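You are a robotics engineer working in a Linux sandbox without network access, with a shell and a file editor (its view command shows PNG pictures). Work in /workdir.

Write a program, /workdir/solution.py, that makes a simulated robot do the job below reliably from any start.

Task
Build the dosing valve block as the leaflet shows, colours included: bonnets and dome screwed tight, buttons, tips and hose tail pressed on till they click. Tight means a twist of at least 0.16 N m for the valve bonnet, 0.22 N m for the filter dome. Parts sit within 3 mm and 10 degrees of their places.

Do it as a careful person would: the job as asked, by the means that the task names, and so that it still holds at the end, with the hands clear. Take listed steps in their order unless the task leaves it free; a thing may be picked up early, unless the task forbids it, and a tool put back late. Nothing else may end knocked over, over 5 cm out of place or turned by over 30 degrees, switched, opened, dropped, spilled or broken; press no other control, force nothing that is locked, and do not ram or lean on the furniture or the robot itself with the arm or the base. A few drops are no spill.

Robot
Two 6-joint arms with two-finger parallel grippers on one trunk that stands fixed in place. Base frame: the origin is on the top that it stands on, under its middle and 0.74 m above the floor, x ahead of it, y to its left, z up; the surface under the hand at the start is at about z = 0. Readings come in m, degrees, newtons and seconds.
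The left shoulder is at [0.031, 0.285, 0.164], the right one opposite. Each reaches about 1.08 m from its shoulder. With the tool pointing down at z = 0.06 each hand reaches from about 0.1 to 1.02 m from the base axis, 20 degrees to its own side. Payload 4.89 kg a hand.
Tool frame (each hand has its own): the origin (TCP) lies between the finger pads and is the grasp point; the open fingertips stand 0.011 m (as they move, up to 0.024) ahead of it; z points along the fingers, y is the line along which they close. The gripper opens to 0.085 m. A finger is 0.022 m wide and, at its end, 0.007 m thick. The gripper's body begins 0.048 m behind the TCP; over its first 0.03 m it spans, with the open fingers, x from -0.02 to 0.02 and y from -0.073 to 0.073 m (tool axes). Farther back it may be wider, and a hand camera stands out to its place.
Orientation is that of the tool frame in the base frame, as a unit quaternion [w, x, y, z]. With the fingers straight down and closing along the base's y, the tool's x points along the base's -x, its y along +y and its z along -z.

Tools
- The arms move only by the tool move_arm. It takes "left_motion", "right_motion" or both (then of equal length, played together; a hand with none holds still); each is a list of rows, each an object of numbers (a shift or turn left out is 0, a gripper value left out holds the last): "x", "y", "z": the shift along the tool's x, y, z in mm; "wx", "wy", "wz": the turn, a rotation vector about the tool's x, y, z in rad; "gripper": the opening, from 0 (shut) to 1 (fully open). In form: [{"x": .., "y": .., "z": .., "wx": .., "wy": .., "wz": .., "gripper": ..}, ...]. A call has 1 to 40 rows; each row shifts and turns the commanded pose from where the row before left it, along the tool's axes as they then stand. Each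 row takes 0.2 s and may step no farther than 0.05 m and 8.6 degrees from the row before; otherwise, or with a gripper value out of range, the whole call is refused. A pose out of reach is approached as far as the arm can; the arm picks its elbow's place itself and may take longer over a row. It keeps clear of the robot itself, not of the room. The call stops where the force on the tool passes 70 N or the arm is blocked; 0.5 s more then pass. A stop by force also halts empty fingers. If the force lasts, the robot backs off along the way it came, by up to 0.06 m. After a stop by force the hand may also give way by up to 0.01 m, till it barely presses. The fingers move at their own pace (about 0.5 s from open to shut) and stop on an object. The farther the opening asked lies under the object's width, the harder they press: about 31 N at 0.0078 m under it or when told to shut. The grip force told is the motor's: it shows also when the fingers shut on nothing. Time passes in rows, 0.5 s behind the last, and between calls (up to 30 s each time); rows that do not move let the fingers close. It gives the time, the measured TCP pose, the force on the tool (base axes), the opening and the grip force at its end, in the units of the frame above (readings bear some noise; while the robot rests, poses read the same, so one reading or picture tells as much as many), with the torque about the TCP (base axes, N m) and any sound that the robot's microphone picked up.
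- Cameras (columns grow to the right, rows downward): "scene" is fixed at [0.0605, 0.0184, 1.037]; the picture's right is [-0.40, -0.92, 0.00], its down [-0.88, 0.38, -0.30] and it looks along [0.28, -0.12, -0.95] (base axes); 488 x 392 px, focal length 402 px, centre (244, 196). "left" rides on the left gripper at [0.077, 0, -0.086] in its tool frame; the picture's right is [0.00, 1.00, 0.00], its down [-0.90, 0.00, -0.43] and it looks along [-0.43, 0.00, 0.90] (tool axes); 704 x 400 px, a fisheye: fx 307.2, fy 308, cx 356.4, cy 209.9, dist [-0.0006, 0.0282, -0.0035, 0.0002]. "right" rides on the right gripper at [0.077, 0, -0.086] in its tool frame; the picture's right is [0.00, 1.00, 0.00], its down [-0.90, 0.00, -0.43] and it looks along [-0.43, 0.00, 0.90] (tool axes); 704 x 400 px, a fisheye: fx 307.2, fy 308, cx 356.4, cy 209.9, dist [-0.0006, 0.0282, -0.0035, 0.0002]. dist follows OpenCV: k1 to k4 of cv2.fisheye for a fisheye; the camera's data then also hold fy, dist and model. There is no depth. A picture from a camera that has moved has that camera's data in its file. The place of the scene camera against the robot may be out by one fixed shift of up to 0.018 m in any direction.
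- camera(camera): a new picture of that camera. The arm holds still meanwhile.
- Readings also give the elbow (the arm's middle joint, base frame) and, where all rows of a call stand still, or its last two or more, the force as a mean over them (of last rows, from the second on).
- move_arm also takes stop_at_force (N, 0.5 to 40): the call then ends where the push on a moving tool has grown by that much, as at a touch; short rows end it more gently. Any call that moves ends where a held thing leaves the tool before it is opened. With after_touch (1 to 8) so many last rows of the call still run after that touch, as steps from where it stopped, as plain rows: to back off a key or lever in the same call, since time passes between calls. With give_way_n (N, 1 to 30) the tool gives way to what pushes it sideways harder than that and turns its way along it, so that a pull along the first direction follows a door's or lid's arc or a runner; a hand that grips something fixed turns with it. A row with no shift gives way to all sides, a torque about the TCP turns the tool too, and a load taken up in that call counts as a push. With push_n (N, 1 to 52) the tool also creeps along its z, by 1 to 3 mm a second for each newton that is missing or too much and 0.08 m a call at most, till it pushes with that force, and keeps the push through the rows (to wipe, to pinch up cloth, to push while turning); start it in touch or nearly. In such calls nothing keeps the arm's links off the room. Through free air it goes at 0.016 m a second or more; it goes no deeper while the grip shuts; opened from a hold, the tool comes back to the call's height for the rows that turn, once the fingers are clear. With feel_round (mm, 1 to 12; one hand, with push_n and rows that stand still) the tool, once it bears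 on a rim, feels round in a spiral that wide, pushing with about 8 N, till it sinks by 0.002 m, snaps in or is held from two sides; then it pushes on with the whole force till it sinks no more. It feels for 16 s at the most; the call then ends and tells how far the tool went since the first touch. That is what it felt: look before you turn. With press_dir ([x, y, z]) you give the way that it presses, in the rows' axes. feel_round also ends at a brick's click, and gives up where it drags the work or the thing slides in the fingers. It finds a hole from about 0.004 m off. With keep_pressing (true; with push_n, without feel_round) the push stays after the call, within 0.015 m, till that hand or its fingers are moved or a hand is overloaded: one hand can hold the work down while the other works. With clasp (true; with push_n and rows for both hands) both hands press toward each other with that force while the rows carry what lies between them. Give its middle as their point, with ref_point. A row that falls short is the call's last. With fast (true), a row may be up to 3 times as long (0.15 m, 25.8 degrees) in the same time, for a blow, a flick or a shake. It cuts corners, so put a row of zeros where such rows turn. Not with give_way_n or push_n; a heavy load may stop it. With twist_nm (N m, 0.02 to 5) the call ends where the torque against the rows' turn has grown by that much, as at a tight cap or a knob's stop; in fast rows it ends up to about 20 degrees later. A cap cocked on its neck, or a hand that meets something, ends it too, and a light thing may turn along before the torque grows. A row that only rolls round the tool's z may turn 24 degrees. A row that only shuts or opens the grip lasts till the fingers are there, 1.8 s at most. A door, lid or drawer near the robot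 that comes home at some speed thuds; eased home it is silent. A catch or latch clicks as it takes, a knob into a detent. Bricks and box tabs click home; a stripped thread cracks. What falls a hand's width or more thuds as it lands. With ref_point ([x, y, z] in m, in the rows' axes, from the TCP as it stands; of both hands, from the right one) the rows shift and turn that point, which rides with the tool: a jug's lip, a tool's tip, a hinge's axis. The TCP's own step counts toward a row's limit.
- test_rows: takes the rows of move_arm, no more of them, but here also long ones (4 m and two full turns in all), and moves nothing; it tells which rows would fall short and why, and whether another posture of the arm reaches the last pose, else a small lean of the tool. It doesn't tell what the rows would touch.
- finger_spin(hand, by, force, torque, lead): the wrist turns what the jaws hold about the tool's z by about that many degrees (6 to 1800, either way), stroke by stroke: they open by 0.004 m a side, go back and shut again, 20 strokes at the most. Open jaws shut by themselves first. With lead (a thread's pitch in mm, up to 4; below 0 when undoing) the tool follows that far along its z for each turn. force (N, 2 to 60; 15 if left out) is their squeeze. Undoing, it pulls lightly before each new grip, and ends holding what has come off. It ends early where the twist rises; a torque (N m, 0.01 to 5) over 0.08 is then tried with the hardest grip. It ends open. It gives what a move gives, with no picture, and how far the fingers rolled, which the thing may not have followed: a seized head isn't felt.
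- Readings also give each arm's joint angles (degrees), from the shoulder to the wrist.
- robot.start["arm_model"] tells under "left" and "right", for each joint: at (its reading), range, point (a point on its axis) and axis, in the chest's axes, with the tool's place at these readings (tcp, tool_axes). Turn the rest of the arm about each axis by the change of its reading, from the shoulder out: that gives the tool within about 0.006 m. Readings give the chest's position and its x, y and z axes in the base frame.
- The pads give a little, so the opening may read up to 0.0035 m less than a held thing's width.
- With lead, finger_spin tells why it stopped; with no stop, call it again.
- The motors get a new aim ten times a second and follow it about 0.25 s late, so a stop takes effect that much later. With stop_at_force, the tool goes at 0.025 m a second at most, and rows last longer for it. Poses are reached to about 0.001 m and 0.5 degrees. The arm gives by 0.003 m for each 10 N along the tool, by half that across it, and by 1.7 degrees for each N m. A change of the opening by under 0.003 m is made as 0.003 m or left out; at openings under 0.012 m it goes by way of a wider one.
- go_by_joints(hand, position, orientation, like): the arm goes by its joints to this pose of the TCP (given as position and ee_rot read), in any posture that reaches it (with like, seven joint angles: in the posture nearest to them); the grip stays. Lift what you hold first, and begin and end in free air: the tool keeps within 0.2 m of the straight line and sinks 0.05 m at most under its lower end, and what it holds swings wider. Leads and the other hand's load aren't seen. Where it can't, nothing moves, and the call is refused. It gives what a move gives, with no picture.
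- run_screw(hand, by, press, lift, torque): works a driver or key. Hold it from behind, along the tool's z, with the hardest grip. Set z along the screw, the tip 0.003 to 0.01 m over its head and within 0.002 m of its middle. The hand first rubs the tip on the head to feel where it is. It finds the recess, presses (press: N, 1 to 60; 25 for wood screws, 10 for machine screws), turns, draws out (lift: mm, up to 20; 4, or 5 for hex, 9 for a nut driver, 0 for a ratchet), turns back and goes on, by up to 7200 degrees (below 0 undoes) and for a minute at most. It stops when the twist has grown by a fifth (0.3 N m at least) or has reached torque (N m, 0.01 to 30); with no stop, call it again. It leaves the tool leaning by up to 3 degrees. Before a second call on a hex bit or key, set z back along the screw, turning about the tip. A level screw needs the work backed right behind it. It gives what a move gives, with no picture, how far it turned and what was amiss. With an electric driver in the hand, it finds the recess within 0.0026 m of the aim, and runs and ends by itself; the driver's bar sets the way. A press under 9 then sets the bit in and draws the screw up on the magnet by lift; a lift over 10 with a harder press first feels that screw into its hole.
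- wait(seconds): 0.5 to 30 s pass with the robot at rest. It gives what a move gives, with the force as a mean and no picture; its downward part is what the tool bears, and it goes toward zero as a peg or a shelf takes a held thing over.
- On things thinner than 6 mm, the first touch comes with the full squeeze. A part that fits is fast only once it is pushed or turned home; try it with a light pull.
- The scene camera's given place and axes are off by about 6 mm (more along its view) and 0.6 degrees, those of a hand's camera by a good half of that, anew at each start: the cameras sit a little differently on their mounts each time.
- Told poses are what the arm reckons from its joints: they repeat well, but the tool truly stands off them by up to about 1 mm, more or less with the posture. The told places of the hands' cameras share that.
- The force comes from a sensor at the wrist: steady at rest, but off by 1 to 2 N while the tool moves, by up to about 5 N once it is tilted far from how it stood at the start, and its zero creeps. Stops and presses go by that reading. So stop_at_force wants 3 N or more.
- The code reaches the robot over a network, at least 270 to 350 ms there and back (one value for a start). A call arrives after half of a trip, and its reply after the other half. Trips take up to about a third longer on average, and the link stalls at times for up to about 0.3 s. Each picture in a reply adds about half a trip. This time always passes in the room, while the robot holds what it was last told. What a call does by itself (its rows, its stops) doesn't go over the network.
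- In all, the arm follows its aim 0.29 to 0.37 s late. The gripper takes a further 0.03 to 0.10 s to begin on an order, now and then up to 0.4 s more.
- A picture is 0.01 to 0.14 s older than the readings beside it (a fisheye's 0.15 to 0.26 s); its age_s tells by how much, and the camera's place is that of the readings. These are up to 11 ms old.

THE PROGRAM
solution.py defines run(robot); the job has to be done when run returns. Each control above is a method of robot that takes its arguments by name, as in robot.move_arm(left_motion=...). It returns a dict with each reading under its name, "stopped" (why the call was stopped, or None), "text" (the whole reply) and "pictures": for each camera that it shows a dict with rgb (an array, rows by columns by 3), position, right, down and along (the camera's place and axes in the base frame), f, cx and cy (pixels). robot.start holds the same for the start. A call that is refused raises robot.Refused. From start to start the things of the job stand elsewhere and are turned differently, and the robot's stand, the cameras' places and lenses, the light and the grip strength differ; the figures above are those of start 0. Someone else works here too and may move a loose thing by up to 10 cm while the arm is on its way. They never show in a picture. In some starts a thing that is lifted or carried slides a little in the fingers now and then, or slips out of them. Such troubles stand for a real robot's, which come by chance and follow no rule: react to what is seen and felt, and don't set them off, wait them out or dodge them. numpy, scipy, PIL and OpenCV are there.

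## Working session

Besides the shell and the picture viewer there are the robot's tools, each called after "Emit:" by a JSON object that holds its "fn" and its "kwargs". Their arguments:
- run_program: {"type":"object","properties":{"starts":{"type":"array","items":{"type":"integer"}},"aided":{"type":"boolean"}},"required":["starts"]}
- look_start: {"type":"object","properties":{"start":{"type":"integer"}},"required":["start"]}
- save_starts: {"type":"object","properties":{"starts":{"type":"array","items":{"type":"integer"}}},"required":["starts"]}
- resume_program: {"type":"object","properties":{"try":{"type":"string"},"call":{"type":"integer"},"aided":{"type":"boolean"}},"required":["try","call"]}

Start 0 reads:
time_s: 0.0
left_position: [0.5312, 0.1805, 0.2988]
left_ee_rot: [0.0, 0.0, 1.0, 0.0]
left_force: [0.0, 0.0, 0.0]
left_wrist_torque: [0.0, 0.0, 0.0]
left_finger_gap: 0.0852
left_gripper_force: 0.0
left_joint angles: [12.3, 3.0, 0.0, 94.0, 97.0, 90.0, 12.2]
left_elbow: [0.0801, 0.4079, 0.5878]
right_position: [0.5436, -0.305, 0.3357]
right_ee_rot: [0.0, 0.0, 1.0, 0.0]
right_force: [0.0, 0.0, 0.0]
right_wrist_torque: [0.0, 0.0, 0.0]
right_finger_gap: 0.0852
right_gripper_force: 0.1
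right_joint angles: [-2.2, -1.8, 0.0, 93.4, 91.6, 90.0, -2.2]
right_elbow: [0.0469, -0.412, 0.5888]
chest position: [-0.0001, 0.0001, 0.164]
chest axes: [[1.0, 0.0, 0.0], [0.0, 1.0, 0.0], [0.0, 0.0, 1.0]]
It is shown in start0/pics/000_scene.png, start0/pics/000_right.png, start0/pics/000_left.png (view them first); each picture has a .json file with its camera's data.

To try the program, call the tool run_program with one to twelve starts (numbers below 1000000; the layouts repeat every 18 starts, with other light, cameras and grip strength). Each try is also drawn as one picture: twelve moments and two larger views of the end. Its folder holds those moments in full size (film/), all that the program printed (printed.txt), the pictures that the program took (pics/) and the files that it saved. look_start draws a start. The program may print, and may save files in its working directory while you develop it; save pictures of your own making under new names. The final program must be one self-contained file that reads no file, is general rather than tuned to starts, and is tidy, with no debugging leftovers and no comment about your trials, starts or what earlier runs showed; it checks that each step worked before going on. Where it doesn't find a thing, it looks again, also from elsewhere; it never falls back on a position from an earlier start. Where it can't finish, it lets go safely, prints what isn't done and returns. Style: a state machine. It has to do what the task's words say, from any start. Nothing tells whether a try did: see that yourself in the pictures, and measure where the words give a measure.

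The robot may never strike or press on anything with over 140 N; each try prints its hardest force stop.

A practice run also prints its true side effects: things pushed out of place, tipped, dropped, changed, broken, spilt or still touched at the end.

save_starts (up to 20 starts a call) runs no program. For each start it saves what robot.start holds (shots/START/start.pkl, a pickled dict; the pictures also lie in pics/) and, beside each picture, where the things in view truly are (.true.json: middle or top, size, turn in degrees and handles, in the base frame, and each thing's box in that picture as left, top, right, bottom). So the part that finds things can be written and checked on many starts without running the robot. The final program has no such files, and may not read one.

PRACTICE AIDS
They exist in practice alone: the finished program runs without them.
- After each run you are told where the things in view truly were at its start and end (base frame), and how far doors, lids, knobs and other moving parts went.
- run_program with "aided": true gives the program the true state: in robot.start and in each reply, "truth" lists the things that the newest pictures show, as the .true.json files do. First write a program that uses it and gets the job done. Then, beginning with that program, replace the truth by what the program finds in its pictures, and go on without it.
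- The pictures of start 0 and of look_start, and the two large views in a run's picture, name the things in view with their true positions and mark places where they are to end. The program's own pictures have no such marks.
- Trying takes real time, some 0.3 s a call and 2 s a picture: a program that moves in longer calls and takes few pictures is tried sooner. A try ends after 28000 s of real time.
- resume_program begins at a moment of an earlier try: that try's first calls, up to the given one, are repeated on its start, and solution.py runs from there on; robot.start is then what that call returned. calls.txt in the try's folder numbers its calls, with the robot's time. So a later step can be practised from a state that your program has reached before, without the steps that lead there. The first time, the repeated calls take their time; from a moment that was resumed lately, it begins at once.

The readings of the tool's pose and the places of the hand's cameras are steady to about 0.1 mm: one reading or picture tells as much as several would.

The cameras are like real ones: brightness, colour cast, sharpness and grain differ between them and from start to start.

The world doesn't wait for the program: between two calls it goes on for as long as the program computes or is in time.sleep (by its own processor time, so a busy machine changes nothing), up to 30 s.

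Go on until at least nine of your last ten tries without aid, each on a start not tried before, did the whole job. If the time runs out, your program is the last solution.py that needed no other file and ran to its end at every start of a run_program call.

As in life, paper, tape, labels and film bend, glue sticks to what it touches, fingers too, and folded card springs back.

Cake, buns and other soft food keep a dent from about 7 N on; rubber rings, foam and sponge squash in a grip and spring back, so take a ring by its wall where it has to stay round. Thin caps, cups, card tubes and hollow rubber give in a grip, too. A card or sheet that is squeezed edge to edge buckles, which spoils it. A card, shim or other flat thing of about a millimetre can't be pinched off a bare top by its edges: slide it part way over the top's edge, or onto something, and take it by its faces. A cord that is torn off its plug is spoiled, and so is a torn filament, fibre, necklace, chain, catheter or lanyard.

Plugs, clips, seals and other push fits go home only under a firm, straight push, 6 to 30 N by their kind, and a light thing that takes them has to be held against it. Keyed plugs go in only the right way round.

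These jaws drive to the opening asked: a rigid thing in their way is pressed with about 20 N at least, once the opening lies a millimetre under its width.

```bash
cd /workdir; ls -laR . | head -50; cat start0/pics/*.json; nproc; free -g; python3 -c "import cv2, numpy, scipy; print(cv2.__version__, numpy.__version__, scipy.__version__)"; python3 --version; pip list 2>/dev/null
```

```text
.:
total 16
drwxr-xr-x  4 agent agent 4096 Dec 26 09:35 .
drwxr-xr-x 22 root  root  4096 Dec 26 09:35 ..
drwxr-xr-x  2 agent agent 4096 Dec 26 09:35 pics
drwxr-xr-x  3 agent agent 4096 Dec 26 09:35 start0

./pics:
total 8
drwxr-xr-x 2 agent agent 4096 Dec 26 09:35 .
drwxr-xr-x 4 agent agent 4096 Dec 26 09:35 ..

./start0:
total 12
drwxr-xr-x 3 agent agent 4096 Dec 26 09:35 .
drwxr-xr-x 4 agent agent 4096 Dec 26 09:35 ..
drwxr-xr-x 2 agent agent 4096 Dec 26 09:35 pics

./start0/pics:
total 1040
drwxr-xr-x 2 agent agent   4096 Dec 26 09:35 .
drwxr-xr-x 3 agent agent   4096 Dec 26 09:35 ..
-rw-r--r-- 1 agent agent    271 Jan  1  1970 000_left.json
-rw-r--r-- 1 agent agent 340734 Jan  1  1970 000_left.png
-rw-r--r-- 1 agent agent    271 Jan  1  1970 000_right.json
-rw-r--r-- 1 agent agent 404731 Jan  1  1970 000_right.png
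-rw-r--r-- 1 agent agent    197 Jan  1  1970 000_scene.json
-rw-r--r-- 1 agent agent 292050 Jan  1  1970 000_scene.png
{"position": [0.4549, 0.1796, 0.3849], "right": [0.0015, 1.0, 0.001], "down": [0.9018, -0.0018, 0.4322], "along": [0.4322, 0.0003, -0.9018], "f": 307.2, "cx": 356.4, "cy": 209.9, "fy": 308.0, "dist": [-0.0006, 0.0282, -0.0035, 0.0002], "model": "fisheye", "age_s": 0.176}{"position": [0.4672, -0.3048, 0.4217], "right": [0.002, 1.0, 0.001], "down": [0.9021, -0.0022, 0.4315], "along": [0.4315, 0.0001, -0.9021], "f": 307.2, "cx": 356.4, "cy": 209.9, "fy": 308.0, "dist": [-0.0006, 0.0282, -0.0035, 0.0002], "model": "fisheye", "age_s": 0.194}{"position": [0.0605, 0.0184, 1.037], "right": [-0.3953, -0.9186, 0.0], "down": [-0.8764, 0.3771, -0.2994], "along": [0.275, -0.1183, -0.9541], "f": 402.3, "cx": 244.0, "cy": 196.0, "age_s": 0.097}2
               total        used        free      shared  buff/cache   available
Mem:               3           0           3           0           0           3
Swap:              0           0           0
4.12.0 2.3.5 1.16.1
Python 3.13.15
```

View /workdir/start0/pics/000_scene.png

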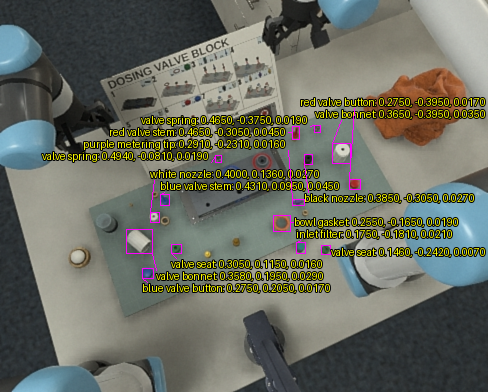

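View /workdir/start0/pics/000_right.png

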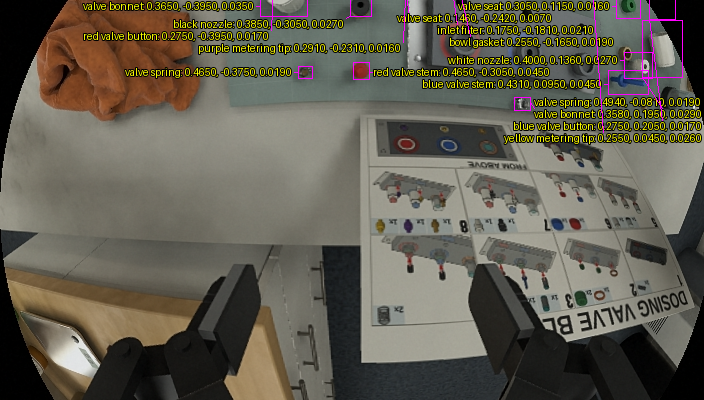

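View /workdir/start0/pics/000_left.png

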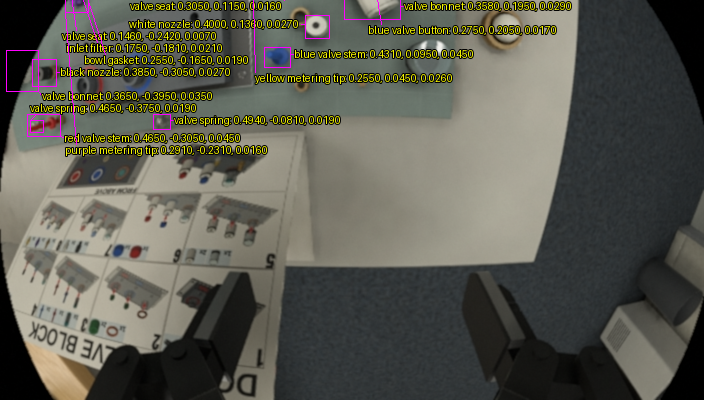

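Emit:
{"fn": "save_starts", "kwargs": {"starts": [0,1,2,3,4,5,6,7,8,9,10,11,12,13,14,15,16,17]}}

```text
shots/0: start.pkl, pics/000_scene.true.json, pics/000_right.true.json, pics/000_left.true.json
shots/1: start.pkl, pics/000_scene.true.json, pics/000_right.true.json, pics/000_left.true.json
shots/2: start.pkl, pics/000_scene.true.json, pics/000_right.true.json, pics/000_left.true.json
shots/3: start.pkl, pics/000_scene.true.json, pics/000_right.true.json, pics/000_left.true.json
shots/4: start.pkl, pics/000_scene.true.json, pics/000_right.true.json, pics/000_left.true.json
shots/5: start.pkl, pics/000_scene.true.json, pics/000_right.true.json, pics/000_left.true.json
shots/6: start.pkl, pics/000_scene.true.json, pics/000_right.true.json, pics/000_left.true.json
shots/7: start.pkl, pics/000_scene.true.json, pics/000_right.true.json, pics/000_left.true.json
shots/8: start.pkl, pics/000_scene.true.json, pics/000_right.true.json, pics/000_left.true.json
shots/9: start.pkl, pics/000_scene.true.json, pics/000_right.true.json, pics/000_left.true.json
shots/10: start.pkl, pics/000_scene.true.json, pics/000_right.true.json, pics/000_left.true.json
shots/11: start.pkl, pics/000_scene.true.json, pics/000_right.true.json, pics/000_left.true.json
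shots/12: start.pkl, pics/000_scene.true.json, pics/000_right.true.json, pics/000_left.true.json
shots/13: start.pkl, pics/000_scene.true.json, pics/000_right.true.json, pics/000_left.true.json
shots/14: start.pkl, pics/000_scene.true.json, pics/000_right.true.json, pics/000_left.true.json
shots/15: start.pkl, pics/000_scene.true.json, pics/000_right.true.json, pics/000_left.true.json
shots/16: start.pkl, pics/000_scene.true.json, pics/000_right.true.json, pics/000_left.true.json
shots/17: start.pkl, pics/000_scene.true.json, pics/000_right.true.json, pics/000_left.true.json
```

```bash
cd /workdir; ls -la shots/0 shots/0/pics; cat shots/0/pics/000_scene.true.json; echo; python3 -c "
import pickle
d=pickle.load(open('shots/0/start.pkl','rb'))
for k,v in d.items():
    if k=='pictures':
        for c,p in v.items(): print(c,{kk:(vv.shape if kk=='rgb' else vv) for kk,vv in p.items()})
    else: print(k,repr(v))
"
```

```text
shots/0:
total 2228
drwxr-xr-x  3 agent agent    4096 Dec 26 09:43 .
drwxr-xr-x 20 agent agent    4096 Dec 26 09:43 ..
drwxr-xr-x  2 agent agent    4096 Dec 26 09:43 pics
-rw-r--r--  1 agent agent 2268346 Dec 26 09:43 start.pkl

shots/0/pics:
total 1000
drwxr-xr-x 2 agent agent   4096 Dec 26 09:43 .
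drwxr-xr-x 3 agent agent   4096 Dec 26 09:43 ..
-rw-r--r-- 1 agent agent    271 Jan  1  1970 000_left.json
-rw-r--r-- 1 agent agent 319727 Jan  1  1970 000_left.png
-rw-r--r-- 1 agent agent   2774 Jan  1  1970 000_left.true.json
-rw-r--r-- 1 agent agent    271 Jan  1  1970 000_right.json
-rw-r--r-- 1 agent agent 389935 Jan  1  1970 000_right.png
-rw-r--r-- 1 agent agent   2814 Jan  1  1970 000_right.true.json
-rw-r--r-- 1 agent agent    197 Jan  1  1970 000_scene.json
-rw-r--r-- 1 agent agent 274117 Jan  1  1970 000_scene.png
-rw-r--r-- 1 agent agent   2798 Jan  1  1970 000_scene.true.json
{"time_s": 0.0, "things": [{"name": "valve seat", "centre": [0.305, 0.115, 0.016], "size": [0.022, 0.022, 0.014], "yaw": -90.0, "tilt": 0, "foot_top_z": [0.009, 0.023], "box": [171, 244, 181, 253]}, {"name": "blue valve stem", "centre": [0.431, 0.095, 0.045], "size": [0.02, 0.02, 0.072], "yaw": -94.0, "tilt": 0, "foot_top_z": [0.009, 0.081], "box": [160, 194, 169, 205]}, {"name": "valve spring", "centre": [0.494, -0.081, 0.019], "size": [0.015, 0.015, 0.02], "yaw": 122.0, "tilt": 0, "foot_top_z": [0.009, 0.029], "box": [215, 155, 221, 162]}, {"name": "white nozzle", "centre": [0.4, 0.136, 0.027], "size": [0.022, 0.022, 0.035], "yaw": 38.0, "tilt": 0, "foot_top_z": [0.009, 0.044], "box": [150, 212, 159, 222]}, {"name": "valve seat", "centre": [0.146, -0.242, 0.007], "size": [0.022, 0.022, 0.014], "yaw": 100.0, "tilt": 0, "foot_top_z": [0.0, 0.014], "box": [321, 245, 330, 254]}, {"name": "red valve stem", "centre": [0.465, -0.305, 0.045], "size": [0.02, 0.02, 0.072], "yaw": -90.0, "tilt": 0, "foot_top_z": [0.009, 0.081], "box": [292, 126, 299, 139]}, {"name": "valve spring", "centre": [0.465, -0.375, 0.019], "size": [0.015, 0.015, 0.02], "yaw": -90.0, "tilt": 0, "foot_top_z": [0.009, 0.029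], "box": [314, 125, 320, 132]}, {"name": "black nozzle", "centre": [0.385, -0.305, 0.027], "size": [0.022, 0.022, 0.035], "yaw": -90.0, "tilt": 0, "foot_top_z": [0.009, 0.044], "box": [304, 154, 312, 164]}, {"name": "inlet filter", "centre": [0.175, -0.181, 0.021], "size": [0.02, 0.02, 0.042], "yaw": -30.0, "tilt": 0, "foot_top_z": [0.0, 0.042], "box": [296, 242, 305, 253]}, {"name": "bowl gasket", "centre": [0.255, -0.165, 0.019], "size": [0.043, 0.043, 0.005], "yaw": -90.0, "tilt": 0, "foot_top_z": [0.016, 0.021], "box": [273, 215, 290, 231]}, {"name": "valve bonnet", "centre": [0.358, 0.195, 0.029], "size": [0.039, 0.039, 0.052], "yaw": 26.0, "tilt": 90, "foot_top_z": [0.009, 0.048], "box": [126, 229, 152, 253]}, {"name": "blue valve button", "centre": [0.275, 0.205, 0.017], "size": [0.026, 0.026, 0.015], "yaw": -90.0, "tilt": 0, "foot_top_z": [0.009, 0.024], "box": [142, 268, 153, 278]}, {"name": "yellow metering tip", "centre": [0.255, 0.045, 0.026], "size": [0.014, 0.014, 0.03], "yaw": -90.0, "tilt": 0, "foot_top_z": [0.011, 0.041]}, {"name": "valve bonnet", "centre": [0.365, -0.395, 0.035], "size": [0.039, 0.039, 0.052], "yaw": -90.0, "tilt": 0, "foot_top_z": [0.009, 0.061], "box": [332, 143, 350, 163]}, {"name": "red valve button", "centre": [0.275, -0.395, 0.017], "size": [0.026, 0.026, 0.015], "yaw": -90.0, "tilt": 0, "foot_top_z": [0.009, 0.024], "box": [349, 179, 360, 189]}, {"name": "purple metering tip", "centre": [0.291, -0.231, 0.016], "size": [0.014, 0.014, 0.03], "yaw": 75.0, "tilt": 90, "foot_top_z": [0.009, 0.023], "box": [292, 199, 304, 205]}]}
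stopped None
text 'time_s: 0.0\nleft_position: [0.5312, 0.1805, 0.2988]\nleft_ee_rot: [0.0, 0.0, 1.0, 0.0]\nleft_force: [0.0, 0.0, 0.0]\nleft_wrist_torque: [0.0, 0.0, 0.0]\nleft_finger_gap: 0.0852\nleft_gripper_force: 0.0\nleft_joint angles: [12.3, 3.0, 0.0, 94.0, 97.0, 90.0, 12.2]\nleft_elbow: [0.0801, 0.4079, 0.5878]\nright_position: [0.5436, -0.305, 0.3357]\nright_ee_rot: [0.0, 0.0, 1.0, 0.0]\nright_force: [0.0, 0.0, 0.0]\nright_wrist_torque: [0.0, 0.0, 0.0]\nright_finger_gap: 0.0852\nright_gripper_force: 0.1\nright_joint angles: [-2.2, -1.8, 0.0, 93.4, 91.6, 90.0, -2.2]\nright_elbow: [0.0469, -0.412, 0.5888]\nchest position: [-0.0001, 0.0001, 0.164]\nchest axes: [[1.0, 0.0, 0.0], [0.0, 1.0, 0.0], [0.0, 0.0, 1.0]]'
time_s 0.0
left_position [0.5312, 0.1805, 0.2988]
left_ee_rot [0.0, 0.0, 1.0, 0.0]
left_force [0.0, 0.0, 0.0]
left_wrist_torque [0.0, 0.0, 0.0]
left_finger_gap 0.0852
left_gripper_force 0.0
left_joint angles [12.3, 3.0, 0.0, 94.0, 97.0, 90.0, 12.2]
left_elbow [0.0801, 0.4079, 0.5878]
right_position [0.5436, -0.305, 0.3357]
right_ee_rot [0.0, 0.0, 1.0, 0.0]
right_force [0.0, 0.0, 0.0]
right_wrist_torque [0.0, 0.0, 0.0]
right_finger_gap 0.0852
right_gripper_force 0.1
right_joint angles [-2.2, -1.8, 0.0, 93.4, 91.6, 90.0, -2.2]
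right_elbow [0.0469, -0.412, 0.5888]
chest position [-0.0001, 0.0001, 0.164]
chest axes [[1.0, 0.0, 0.0], [0.0, 1.0, 0.0], [0.0, 0.0, 1.0]]
scene {'position': array([0.0605, 0.0184, 1.037 ]), 'right': array([-0.3953, -0.9186,  0.    ]), 'down': array([-0.8764,  0.3771, -0.2994]), 'along': array([ 0.275 , -0.1183, -0.9541]), 'f': 402.3, 'cx': 244.0, 'cy': 196.0, 'age_s': 0.097, 'rgb': (392, 488, 3)}
right {'position': array([ 0.4672, -0.3048,  0.4217]), 'right': array([0.002, 1.   , 0.001]), 'down': array([ 0.9021, -0.0022,  0.4315]), 'along': array([ 4.315e-01,  1.000e-04, -9.021e-01]), 'f': 307.2, 'cx': 356.4, 'cy': 209.9, 'fy': 308.0, 'dist': array([-0.0006,  0.0282, -0.0035,  0.0002]), 'model': 'fisheye', 'age_s': 0.194, 'rgb': (400, 704, 3)}
left {'position': array([0.4549, 0.1796, 0.3849]), 'right': array([0.0015, 1.    , 0.001 ]), 'down': array([ 0.9018, -0.0018,  0.4322]), 'along': array([ 4.322e-01,  3.000e-04, -9.018e-01]), 'f': 307.2, 'cx': 356.4, 'cy': 209.9, 'fy': 308.0, 'dist': array([-0.0006,  0.0282, -0.0035,  0.0002]), 'model': 'fisheye', 'age_s': 0.176, 'rgb': (400, 704, 3)}
arm_model {'left': {'at': [12.25, 2.97, 0.0, 94.03, 97.03, 90.02, 12.25], 'range': [[-170.0, 170.0], [-95.0, 112.0], [0.0, 0.0], [2.0, 164.0], [-66.0, 273.0], [-170.0, 170.0], [-175.0, 175.0]], 'point': [[0.06, 0.42, 0.0], [0.0307, 0.2851, 0.0], [0.0307, 0.2851, 0.0], [0.08, 0.4085, 0.4245], [0.4602, 0.3259, 0.3767], [0.4333, 0.2018, 0.3767], [0.531, 0.1806, 0.2768]], 'axis': [[0.0, 0.0, -1.0], [0.2122, 0.9772, 0.0], [0.0, 0.0, 0.0], [0.2122, 0.9772, 0.0], [-0.2122, -0.9772, 0.0], [0.9772, -0.2122, 0.0006], [-0.0006, -0.0002, 1.0]], 'slides': [False, False, False, False, False, False, False], 'tcp': [0.5311, 0.1806, 0.1348], 'tool_axes': [[-1.0, 0.0001, -0.0006], [0.0001, 1.0, 0.0002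], [0.0006, 0.0002, -1.0]]}, 'right': {'at': [-2.25, -1.78, 0.0, 93.39, 91.62, 89.99, -2.2], 'range': [[-170.0, 170.0], [-95.0, 112.0], [0.0, 0.0], [2.0, 164.0], [-66.0, 273.0], [-170.0, 170.0], [-175.0, 175.0]], 'point': [[0.06, -0.42, 0.0], [0.0654, -0.2821, 0.0], [0.0654, -0.2821, 0.0], [0.0471, -0.4125, 0.4248], [0.4386, -0.4279, 0.4138], [0.4436, -0.301, 0.4138], [0.5435, -0.3049, 0.3138]], 'axis': [[0.0, 0.0, 1.0], [0.0392, 0.9992, 0.0], [0.0, 0.0, 0.0], [0.0392, 0.9992, 0.0], [-0.0392, -0.9992, 0.0], [-0.9992, 0.0392, 0.0], [0.0, 0.0002, -1.0]], 'slides': [False, False, False, False, False, False, False], 'tcp': [0.5435, -0.3048, 0.1718], 'tool_axes': [[-1.0, 0.0008, 0.0], [0.0008, 1.0, 0.0002], [0.0, 0.0002, -1.0]]}}
```

```bash
cd /workdir; mkdir -p v; cat > up.py <<'E'
import sys,cv2
def up(src,dst,s=3,box=None,rot=0):
    im=cv2.imread(src)
    if box: im=im[box[1]:box[3],box[0]:box[2]]
    im=cv2.resize(im,None,fx=s,fy=s,interpolation=cv2.INTER_CUBIC)
    if rot: im=cv2.rotate(im,cv2.ROTATE_180)
    cv2.imwrite(dst,im)
if __name__=='__main__':
    a=sys.argv
    up(a[1],a[2],float(a[3]),[int(x) for x in a[4].split(',')] if len(a)>4 and a[4]!='-' else None,len(a)>5)
E
python3 up.py shots/0/pics/000_scene.png v/a.png 4 60,20,420,330; python3 up.py shots/0/pics/000_right.png v/b.png 4 350,100,704,370 r
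python3 - <<'E'
import json
for s in range(18):
    T={}
    for c in ['scene','left','right']:
        for t in json.load(open(f'/workdir/shots/{s}/pics/000_{c}.true.json'))['things']:
            T[(t['name'],tuple(t['centre']))]=t
    if s<3:
      print('start',s)
      for k,t in sorted(T.items()): print('  ',t['name'],t['centre'],t['size'],t['yaw'],t['tilt'],t['foot_top_z'])
    else: print(s,len(T),[ (t['name'],t['tilt']) for k,t in sorted(T.items()) if t['tilt']])
E
```

```text
start 0
   black nozzle [0.385, -0.305, 0.027] [0.022, 0.022, 0.035] -90.0 0 [0.009, 0.044]
   blue valve button [0.275, 0.205, 0.017] [0.026, 0.026, 0.015] -90.0 0 [0.009, 0.024]
   blue valve stem [0.431, 0.095, 0.045] [0.02, 0.02, 0.072] -94.0 0 [0.009, 0.081]
   bowl gasket [0.255, -0.165, 0.019] [0.043, 0.043, 0.005] -90.0 0 [0.016, 0.021]
   inlet filter [0.175, -0.181, 0.021] [0.02, 0.02, 0.042] -30.0 0 [0.0, 0.042]
   purple metering tip [0.291, -0.231, 0.016] [0.014, 0.014, 0.03] 75.0 90 [0.009, 0.023]
   red valve button [0.275, -0.395, 0.017] [0.026, 0.026, 0.015] -90.0 0 [0.009, 0.024]
   red valve stem [0.465, -0.305, 0.045] [0.02, 0.02, 0.072] -90.0 0 [0.009, 0.081]
   valve bonnet [0.358, 0.195, 0.029] [0.039, 0.039, 0.052] 26.0 90 [0.009, 0.048]
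   valve bonnet [0.365, -0.395, 0.035] [0.039, 0.039, 0.052] -90.0 0 [0.009, 0.061]
   valve seat [0.146, -0.242, 0.007] [0.022, 0.022, 0.014] 100.0 0 [0.0, 0.014]
   valve seat [0.305, 0.115, 0.016] [0.022, 0.022, 0.014] -90.0 0 [0.009, 0.023]
   valve spring [0.465, -0.375, 0.019] [0.015, 0.015, 0.02] -90.0 0 [0.009, 0.029]
   valve spring [0.494, -0.081, 0.019] [0.015, 0.015, 0.02] 122.0 0 [0.009, 0.029]
   white nozzle [0.4, 0.136, 0.027] [0.022, 0.022, 0.035] 38.0 0 [0.009, 0.044]
   yellow metering tip [0.255, 0.045, 0.026] [0.014, 0.014, 0.03] -90.0 0 [0.011, 0.041]
start 1
   black nozzle [0.385, -0.255, 0.027] [0.022, 0.022, 0.035] -90.0 0 [0.009, 0.044]
   blue valve button [0.275, 0.255, 0.017] [0.026, 0.026, 0.015] -90.0 0 [0.009, 0.024]
   blue valve stem [0.413, 0.22, 0.045] [0.02, 0.02, 0.072] -86.0 0 [0.009, 0.081]
   bowl gasket [0.255, -0.115, 0.019] [0.043, 0.043, 0.005] -90.0 0 [0.016, 0.021]
   inlet filter [0.323, -0.298, 0.03] [0.02, 0.02, 0.042] 126.0 0 [0.009, 0.051]
   purple metering tip [0.218, -0.16, 0.016] [0.014, 0.014, 0.03] 176.0 90 [0.009, 0.023]
   red valve button [0.275, -0.345, 0.017] [0.026, 0.026, 0.015] -90.0 0 [0.009, 0.024]
   red valve stem [0.465, -0.255, 0.045] [0.02, 0.02, 0.072] -90.0 0 [0.009, 0.081]
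   valve bonnet [0.365, -0.345, 0.035] [0.039, 0.039, 0.052] -90.0 0 [0.009, 0.061]
   valve bonnet [0.365, 0.255, 0.035] [0.039, 0.039, 0.052] -90.0 0 [0.009, 0.061]
   valve seat [0.216, -0.06, 0.016] [0.022, 0.022, 0.014] -148.0 0 [0.009, 0.023]
   valve seat [0.305, 0.165, 0.016] [0.022, 0.022, 0.014] -90.0 0 [0.009, 0.023]
   valve spring [0.465, -0.325, 0.019] [0.015, 0.015, 0.02] -90.0 0 [0.009, 0.029]
   valve spring [0.494, 0.199, 0.019] [0.015, 0.015, 0.02] 16.0 0 [0.009, 0.029]
   white nozzle [0.35, 0.186, 0.027] [0.022, 0.022, 0.035] -46.0 0 [0.009, 0.044]
   yellow metering tip [0.255, 0.095, 0.026] [0.014, 0.014, 0.03] -90.0 0 [0.011, 0.041]
start 2
   black nozzle [0.385, -0.305, 0.027] [0.022, 0.022, 0.035] -90.0 0 [0.009, 0.044]
   blue valve button [0.275, 0.205, 0.017] [0.026, 0.026, 0.015] -90.0 0 [0.009, 0.024]
   blue valve stem [0.46, 0.17, 0.045] [0.02, 0.02, 0.072] -134.0 0 [0.009, 0.081]
   bowl gasket [0.255, -0.165, 0.019] [0.043, 0.043, 0.005] -90.0 0 [0.016, 0.021]
   inlet filter [0.134, -0.162, 0.021] [0.02, 0.02, 0.042] 63.0 0 [0.0, 0.042]
   purple metering tip [0.334, -0.341, 0.016] [0.014, 0.014, 0.03] 3.0 90 [0.008, 0.024]
   red valve button [0.275, -0.395, 0.017] [0.026, 0.026, 0.015] -90.0 0 [0.009, 0.024]
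   red valve stem [0.465, -0.305, 0.045] [0.02, 0.02, 0.072] -90.0 0 [0.009, 0.081]
   valve bonnet [0.365, -0.395, 0.035] [0.039, 0.039, 0.052] -90.0 0 [0.009, 0.061]
   valve bonnet [0.598, 0.165, 0.02] [0.039, 0.039, 0.052] 146.0 90 [-0.002, 0.041]
   valve seat [0.288, -0.099, 0.016] [0.022, 0.022, 0.014] 6.0 0 [0.009, 0.023]
   valve seat [0.305, 0.115, 0.016] [0.022, 0.022, 0.014] -90.0 0 [0.009, 0.023]
   valve spring [0.465, -0.375, 0.019] [0.015, 0.015, 0.02] -90.0 0 [0.009, 0.029]
   valve spring [0.538, 0.14, 0.01] [0.015, 0.015, 0.02] -32.0 0 [0.0, 0.02]
   white nozzle [0.392, 0.171, 0.027] [0.022, 0.022, 0.035] 62.0 0 [0.009, 0.044]
   yellow metering tip [0.255, 0.045, 0.026] [0.014, 0.014, 0.03] -90.0 0 [0.011, 0.041]
3 16 [('purple metering tip', 90), ('valve bonnet', 90)]
4 16 [('purple metering tip', 90), ('valve bonnet', 90)]
5 16 [('purple metering tip', 90), ('valve bonnet', 90)]
6 16 [('purple metering tip', 90), ('valve bonnet', 90), ('valve seat', 37)]
7 15 [('valve bonnet', 90)]
8 16 [('purple metering tip', 90), ('valve bonnet', 88)]
9 16 [('purple metering tip', 90), ('valve bonnet', 90), ('white nozzle', 91)]
10 16 [('purple metering tip', 90), ('valve bonnet', 90)]
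11 16 [('inlet filter', 90), ('purple metering tip', 70), ('valve bonnet', 90)]
12 16 [('purple metering tip', 90), ('valve bonnet', 90)]
13 16 [('valve bonnet', 90)]
14 16 [('purple metering tip', 90), ('valve bonnet', 90)]
15 16 [('purple metering tip', 90), ('valve bonnet', 90)]
16 16 [('purple metering tip', 90), ('valve bonnet', 90)]
17 16 [('purple metering tip', 90)]
```

View /workdir/v/a.png

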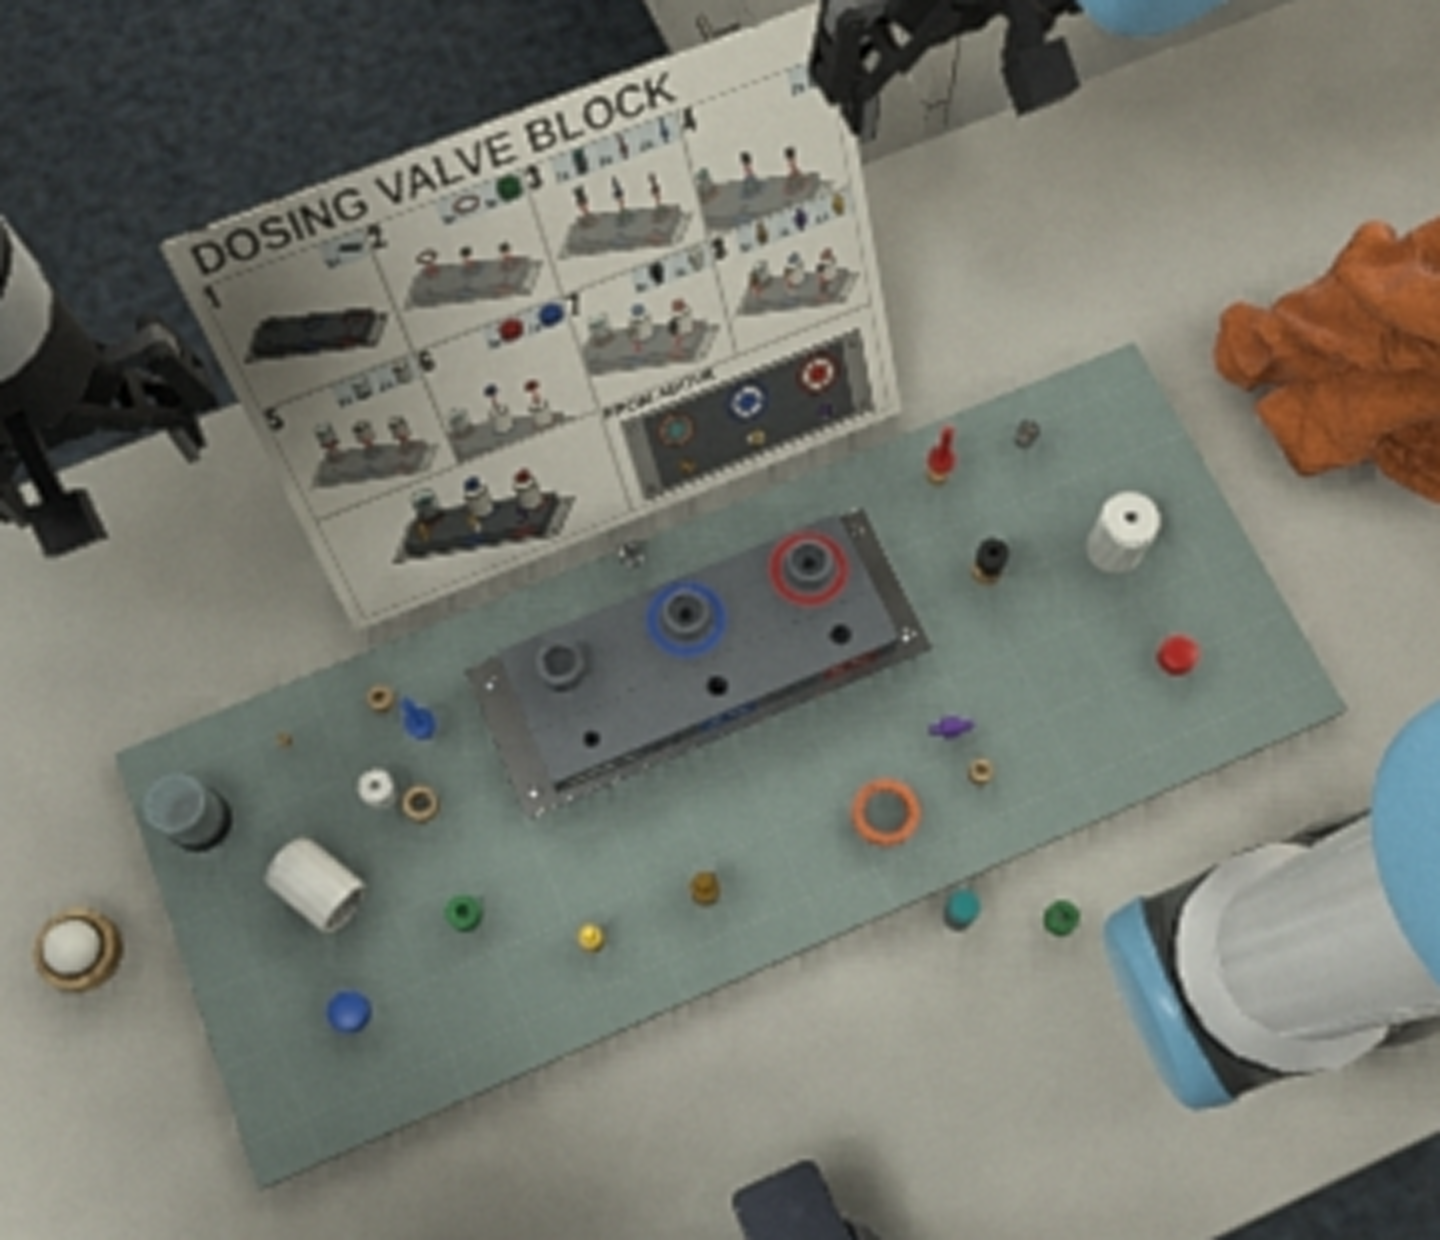

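View /workdir/v/b.png

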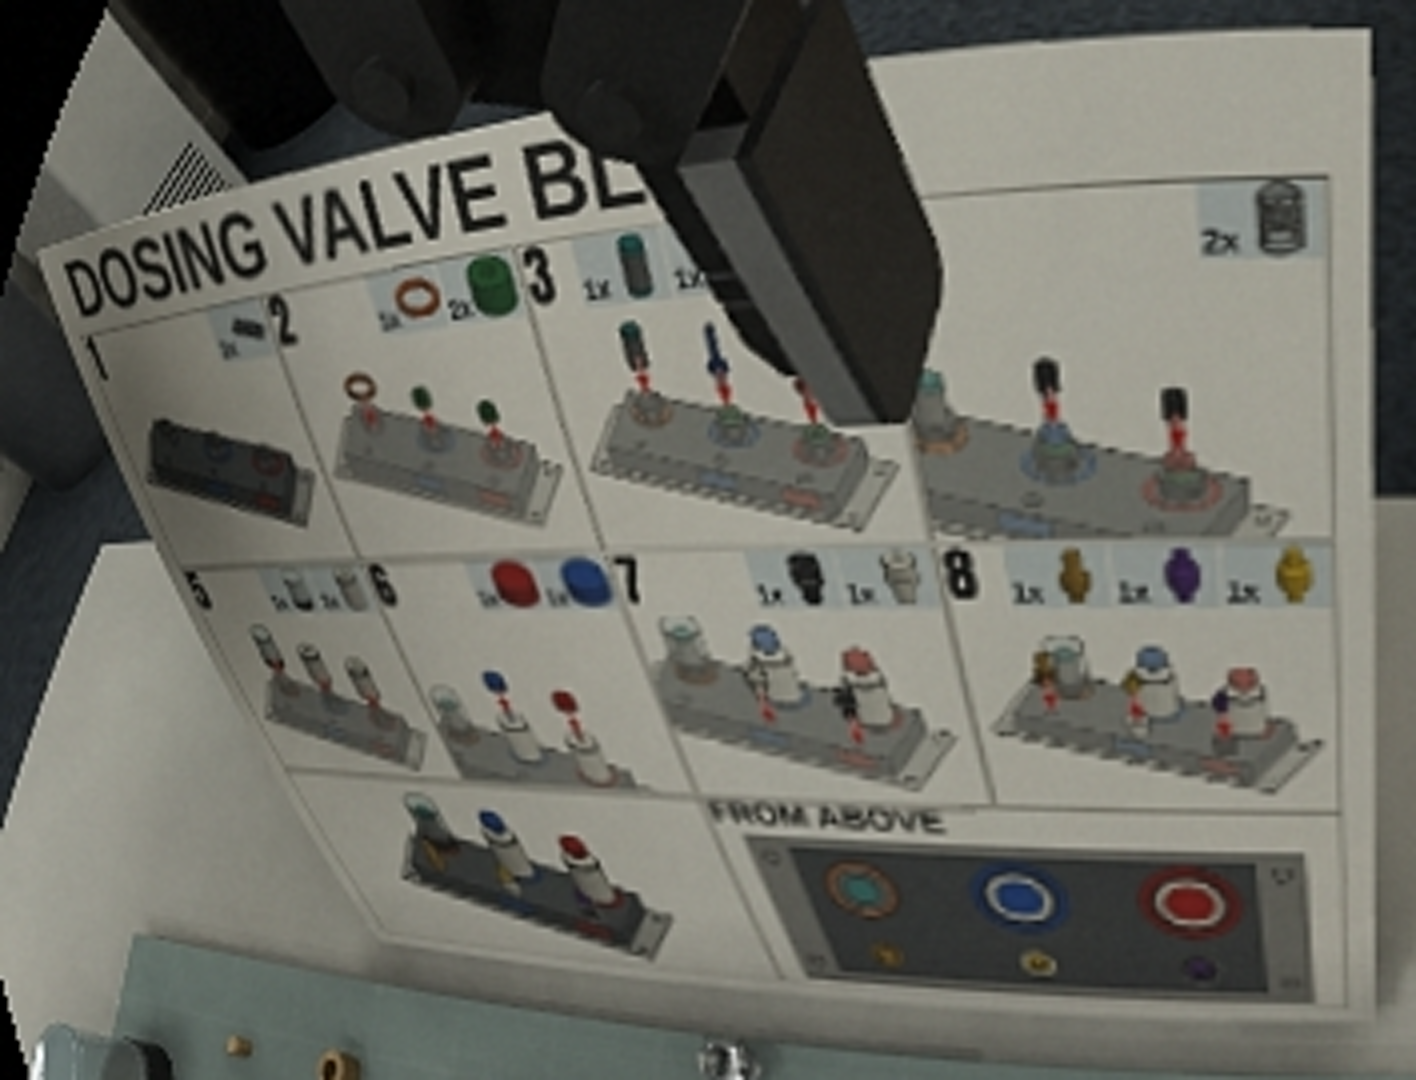

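```bash
cd /workdir; python3 - <<'E'
import cv2,numpy as np
for k in range(3):
    ims=[]
    for s in range(6*k,6*k+6):
        im=cv2.imread(f'shots/{s}/pics/000_scene.png'); im=cv2.resize(im,None,fx=1.35,fy=1.35,interpolation=cv2.INTER_CUBIC)
        cv2.putText(im,str(s),(5,25),0,0.9,(0,255,255),2); ims.append(im)
    cv2.imwrite(f'v/m{k}.png',np.vstack([np.hstack(ims[:3]),np.hstack(ims[3:])]))
E
python3 - <<'E'
import json
for s in range(3,18):
    T={}
    for c in ['scene','left','right']:
        for t in json.load(open(f'/workdir/shots/{s}/pics/000_{c}.true.json'))['things']:
            T[(t['name'],tuple(t['centre']))]=t
    print(s, '; '.join(f"{t['name'].replace('valve ','').replace('metering ','')} {t['centre'][0]:.3f},{t['centre'][1]:.3f},{t['foot_top_z'][0]:.3f}"+(f" T{t['tilt']}" if t['tilt'] else '') for k,t in sorted(T.items())))
E
```

```text
3 black nozzle 0.385,-0.305,0.009; blue button 0.275,0.205,0.009; blue stem 0.493,-0.114,0.009; bowl gasket 0.255,-0.165,0.016; inlet filter 0.219,-0.273,0.009; purple tip 0.206,-0.124,0.009 T90; red button 0.275,-0.395,0.009; red stem 0.465,-0.305,0.009; bonnet 0.365,-0.395,0.009; bonnet 0.398,0.166,0.009 T90; seat 0.207,-0.180,0.009; seat 0.305,0.115,0.009; spring 0.429,0.110,0.009; spring 0.465,-0.375,0.009; white nozzle 0.385,0.115,0.009; yellow tip 0.255,0.045,0.011
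4 black nozzle 0.385,-0.205,0.009; blue button 0.275,0.305,0.009; blue stem 0.355,0.226,0.009; bowl gasket 0.255,-0.065,0.016; inlet filter 0.168,-0.042,0.000; purple tip 0.223,-0.208,0.009 T90; red button 0.275,-0.295,0.009; red stem 0.465,-0.205,0.009; bonnet 0.365,-0.295,0.009; bonnet 0.553,0.309,-0.004 T90; seat 0.135,-0.209,0.000; seat 0.305,0.215,0.009; spring 0.463,0.270,0.009; spring 0.465,-0.275,0.009; white nozzle 0.426,0.229,0.009; yellow tip 0.255,0.145,0.011
5 black nozzle 0.385,-0.305,0.009; blue button 0.275,0.205,0.009; blue stem 0.491,-0.075,0.009; bowl gasket 0.255,-0.165,0.016; inlet filter 0.321,-0.235,0.009; purple tip 0.179,-0.138,-0.001 T90; red button 0.275,-0.395,0.009; red stem 0.465,-0.305,0.009; bonnet 0.365,-0.395,0.009; bonnet 0.553,0.174,0.000 T90; seat 0.196,-0.220,0.009; seat 0.305,0.115,0.009; spring 0.465,-0.375,0.009; spring 0.497,0.083,0.009; white nozzle 0.419,0.206,0.009; yellow tip 0.255,0.045,0.011
6 black nozzle 0.385,-0.305,0.009; blue button 0.275,0.205,0.009; blue stem 0.425,0.205,0.009; bowl gasket 0.255,-0.165,0.016; inlet filter 0.319,-0.264,0.009; purple tip 0.169,-0.264,0.000 T90; red button 0.275,-0.395,0.009; red stem 0.465,-0.305,0.009; bonnet 0.365,-0.395,0.009; bonnet 0.442,0.097,0.009 T90; seat 0.188,-0.317,-0.001 T37; seat 0.305,0.115,0.009; spring 0.355,0.148,0.009; spring 0.465,-0.375,0.009; white nozzle 0.487,0.145,0.009; yellow tip 0.255,0.045,0.011
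7 black nozzle 0.335,-0.305,0.009; blue button 0.225,0.205,0.009; blue stem 0.444,-0.094,0.009; bowl gasket 0.205,-0.165,0.016; filter dome 0.385,0.255,0.009; inlet filter 0.151,-0.163,0.009; leaflet 0.573,-0.088,0.000; red stem 0.415,-0.305,0.009; table football ball 0.335,0.355,0.005; bonnet 0.315,-0.395,0.009; bonnet 0.498,0.149,-0.009 T90; seat 0.276,-0.277,0.009; spring 0.415,-0.375,0.009; spring 0.427,0.132,0.009; white nozzle 0.311,0.147,0.009
8 black nozzle 0.335,-0.205,0.009; blue button 0.225,0.305,0.009; blue stem 0.361,0.198,0.009; bowl gasket 0.205,-0.065,0.016; inlet filter 0.266,-0.090,0.009; purple tip 0.128,-0.037,0.000 T90; red button 0.225,-0.295,0.009; red stem 0.415,-0.205,0.009; bonnet 0.315,-0.295,0.009; bonnet 0.456,0.244,0.003 T88; seat 0.255,0.215,0.009; seat 0.266,0.009,0.009; spring 0.316,0.262,0.009; spring 0.415,-0.275,0.009; white nozzle 0.320,0.188,0.009; yellow tip 0.205,0.145,0.011
9 black nozzle 0.385,-0.305,0.009; blue button 0.275,0.205,0.009; blue stem 0.497,-0.194,0.009; bowl gasket 0.255,-0.165,0.016; inlet filter 0.243,-0.300,0.009; purple tip 0.161,-0.209,0.000 T90; red button 0.275,-0.395,0.009; red stem 0.465,-0.305,0.009; bonnet 0.365,-0.395,0.009; bonnet 0.406,0.156,0.009 T90; seat 0.213,-0.098,0.009; seat 0.305,0.115,0.009; spring 0.422,0.093,0.009; spring 0.465,-0.375,0.009; white nozzle 0.547,0.180,-0.004 T91; yellow tip 0.255,0.045,0.011
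10 black nozzle 0.385,-0.205,0.009; blue button 0.275,0.305,0.009; blue stem 0.492,0.086,0.009; bowl gasket 0.255,-0.065,0.016; inlet filter 0.245,-0.239,0.009; purple tip 0.232,-0.172,0.009 T90; red button 0.275,-0.295,0.009; red stem 0.465,-0.205,0.009; bonnet 0.365,-0.295,0.009; bonnet 0.402,0.276,0.009 T90; seat 0.124,-0.217,0.000; seat 0.305,0.215,0.009; spring 0.372,0.196,0.009; spring 0.465,-0.275,0.009; white nozzle 0.555,0.300,0.000; yellow tip 0.255,0.145,0.011
11 black nozzle 0.385,-0.305,0.009; blue button 0.275,0.205,0.009; blue stem 0.415,0.084,0.009; bowl gasket 0.255,-0.165,0.016; inlet filter 0.173,-0.166,-0.002 T90; purple tip 0.185,-0.220,-0.004 T70; red button 0.275,-0.395,0.009; red stem 0.465,-0.305,0.009; bonnet 0.365,-0.395,0.009; bonnet 0.381,0.147,0.009 T90; seat 0.276,-0.342,0.009; seat 0.305,0.115,0.009; spring 0.465,-0.375,0.009; spring 0.489,0.135,0.009; white nozzle 0.542,0.199,0.000; yellow tip 0.255,0.045,0.011
12 black nozzle 0.385,-0.305,0.009; blue button 0.275,0.205,0.009; blue stem 0.534,0.135,0.000; bowl gasket 0.255,-0.165,0.016; inlet filter 0.330,-0.275,0.009; purple tip 0.210,-0.281,0.009 T90; red button 0.275,-0.395,0.009; red stem 0.465,-0.305,0.009; bonnet 0.365,-0.395,0.009; bonnet 0.539,0.199,0.000 T90; seat 0.199,-0.315,0.009; seat 0.305,0.115,0.009; spring 0.465,-0.375,0.009; spring 0.477,0.132,0.009; white nozzle 0.361,0.115,0.009; yellow tip 0.255,0.045,0.011
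13 black nozzle 0.335,-0.305,0.009; blue button 0.225,0.205,0.009; blue stem 0.442,-0.076,0.009; bowl gasket 0.205,-0.165,0.016; filter dome 0.385,0.255,0.009; inlet filter 0.268,-0.083,0.009; red button 0.225,-0.395,0.009; red stem 0.415,-0.305,0.009; bonnet 0.315,-0.395,0.009; bonnet 0.340,0.178,0.009 T90; seat 0.255,0.115,0.009; seat 0.278,-0.336,0.009; spring 0.415,-0.375,0.009; spring 0.436,0.197,0.009; white nozzle 0.310,0.092,0.009; yellow tip 0.205,0.045,0.011
14 black nozzle 0.385,-0.305,0.009; blue button 0.275,0.205,0.009; blue stem 0.529,0.151,0.000; bowl gasket 0.255,-0.165,0.016; inlet filter 0.152,-0.201,0.000; purple tip 0.183,-0.267,0.000 T90; red button 0.275,-0.395,0.009; red stem 0.465,-0.305,0.009; bonnet 0.365,-0.395,0.009; bonnet 0.428,0.106,0.001 T90; seat 0.250,-0.103,0.009; seat 0.305,0.115,0.009; spring 0.368,0.126,0.009; spring 0.465,-0.375,0.009; white nozzle 0.537,0.193,0.000; yellow tip 0.255,0.045,0.011
15 black nozzle 0.385,-0.305,0.009; blue button 0.275,0.205,0.009; blue stem 0.537,0.160,0.000; bowl gasket 0.255,-0.165,0.016; inlet filter 0.203,-0.092,0.009; purple tip 0.297,-0.334,0.008 T90; red button 0.275,-0.395,0.009; red stem 0.465,-0.305,0.009; bonnet 0.365,-0.395,0.009; bonnet 0.394,0.153,0.004 T90; seat 0.080,-0.264,0.000; seat 0.305,0.115,0.009; spring 0.450,0.109,0.009; spring 0.465,-0.375,0.009; white nozzle 0.490,0.185,0.009; yellow tip 0.255,0.045,0.011
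16 black nozzle 0.385,-0.305,0.009; blue button 0.275,0.205,0.009; blue stem 0.351,0.204,0.009; bowl gasket 0.255,-0.165,0.016; inlet filter 0.232,-0.111,0.009; purple tip 0.346,-0.274,0.008 T90; red button 0.275,-0.395,0.009; red stem 0.465,-0.305,0.009; bonnet 0.365,-0.395,0.009; bonnet 0.537,0.141,-0.005 T90; seat 0.302,-0.244,0.009; seat 0.305,0.115,0.009; spring 0.465,-0.375,0.009; spring 0.489,0.054,0.009; white nozzle 0.390,0.149,0.009; yellow tip 0.255,0.045,0.011
17 black nozzle 0.385,-0.205,0.009; blue button 0.275,0.305,0.009; blue stem 0.537,0.293,0.000; bowl gasket 0.255,-0.065,0.016; inlet filter 0.317,-0.069,0.009; purple tip 0.240,-0.254,0.009 T90; red button 0.275,-0.295,0.009; red stem 0.465,-0.205,0.009; bonnet 0.365,-0.295,0.009; bonnet 0.365,0.305,0.009; seat 0.166,-0.121,0.000; seat 0.305,0.215,0.009; spring 0.465,-0.275,0.009; spring 0.476,0.251,0.009; white nozzle 0.375,0.252,0.009; yellow tip 0.255,0.145,0.011
```

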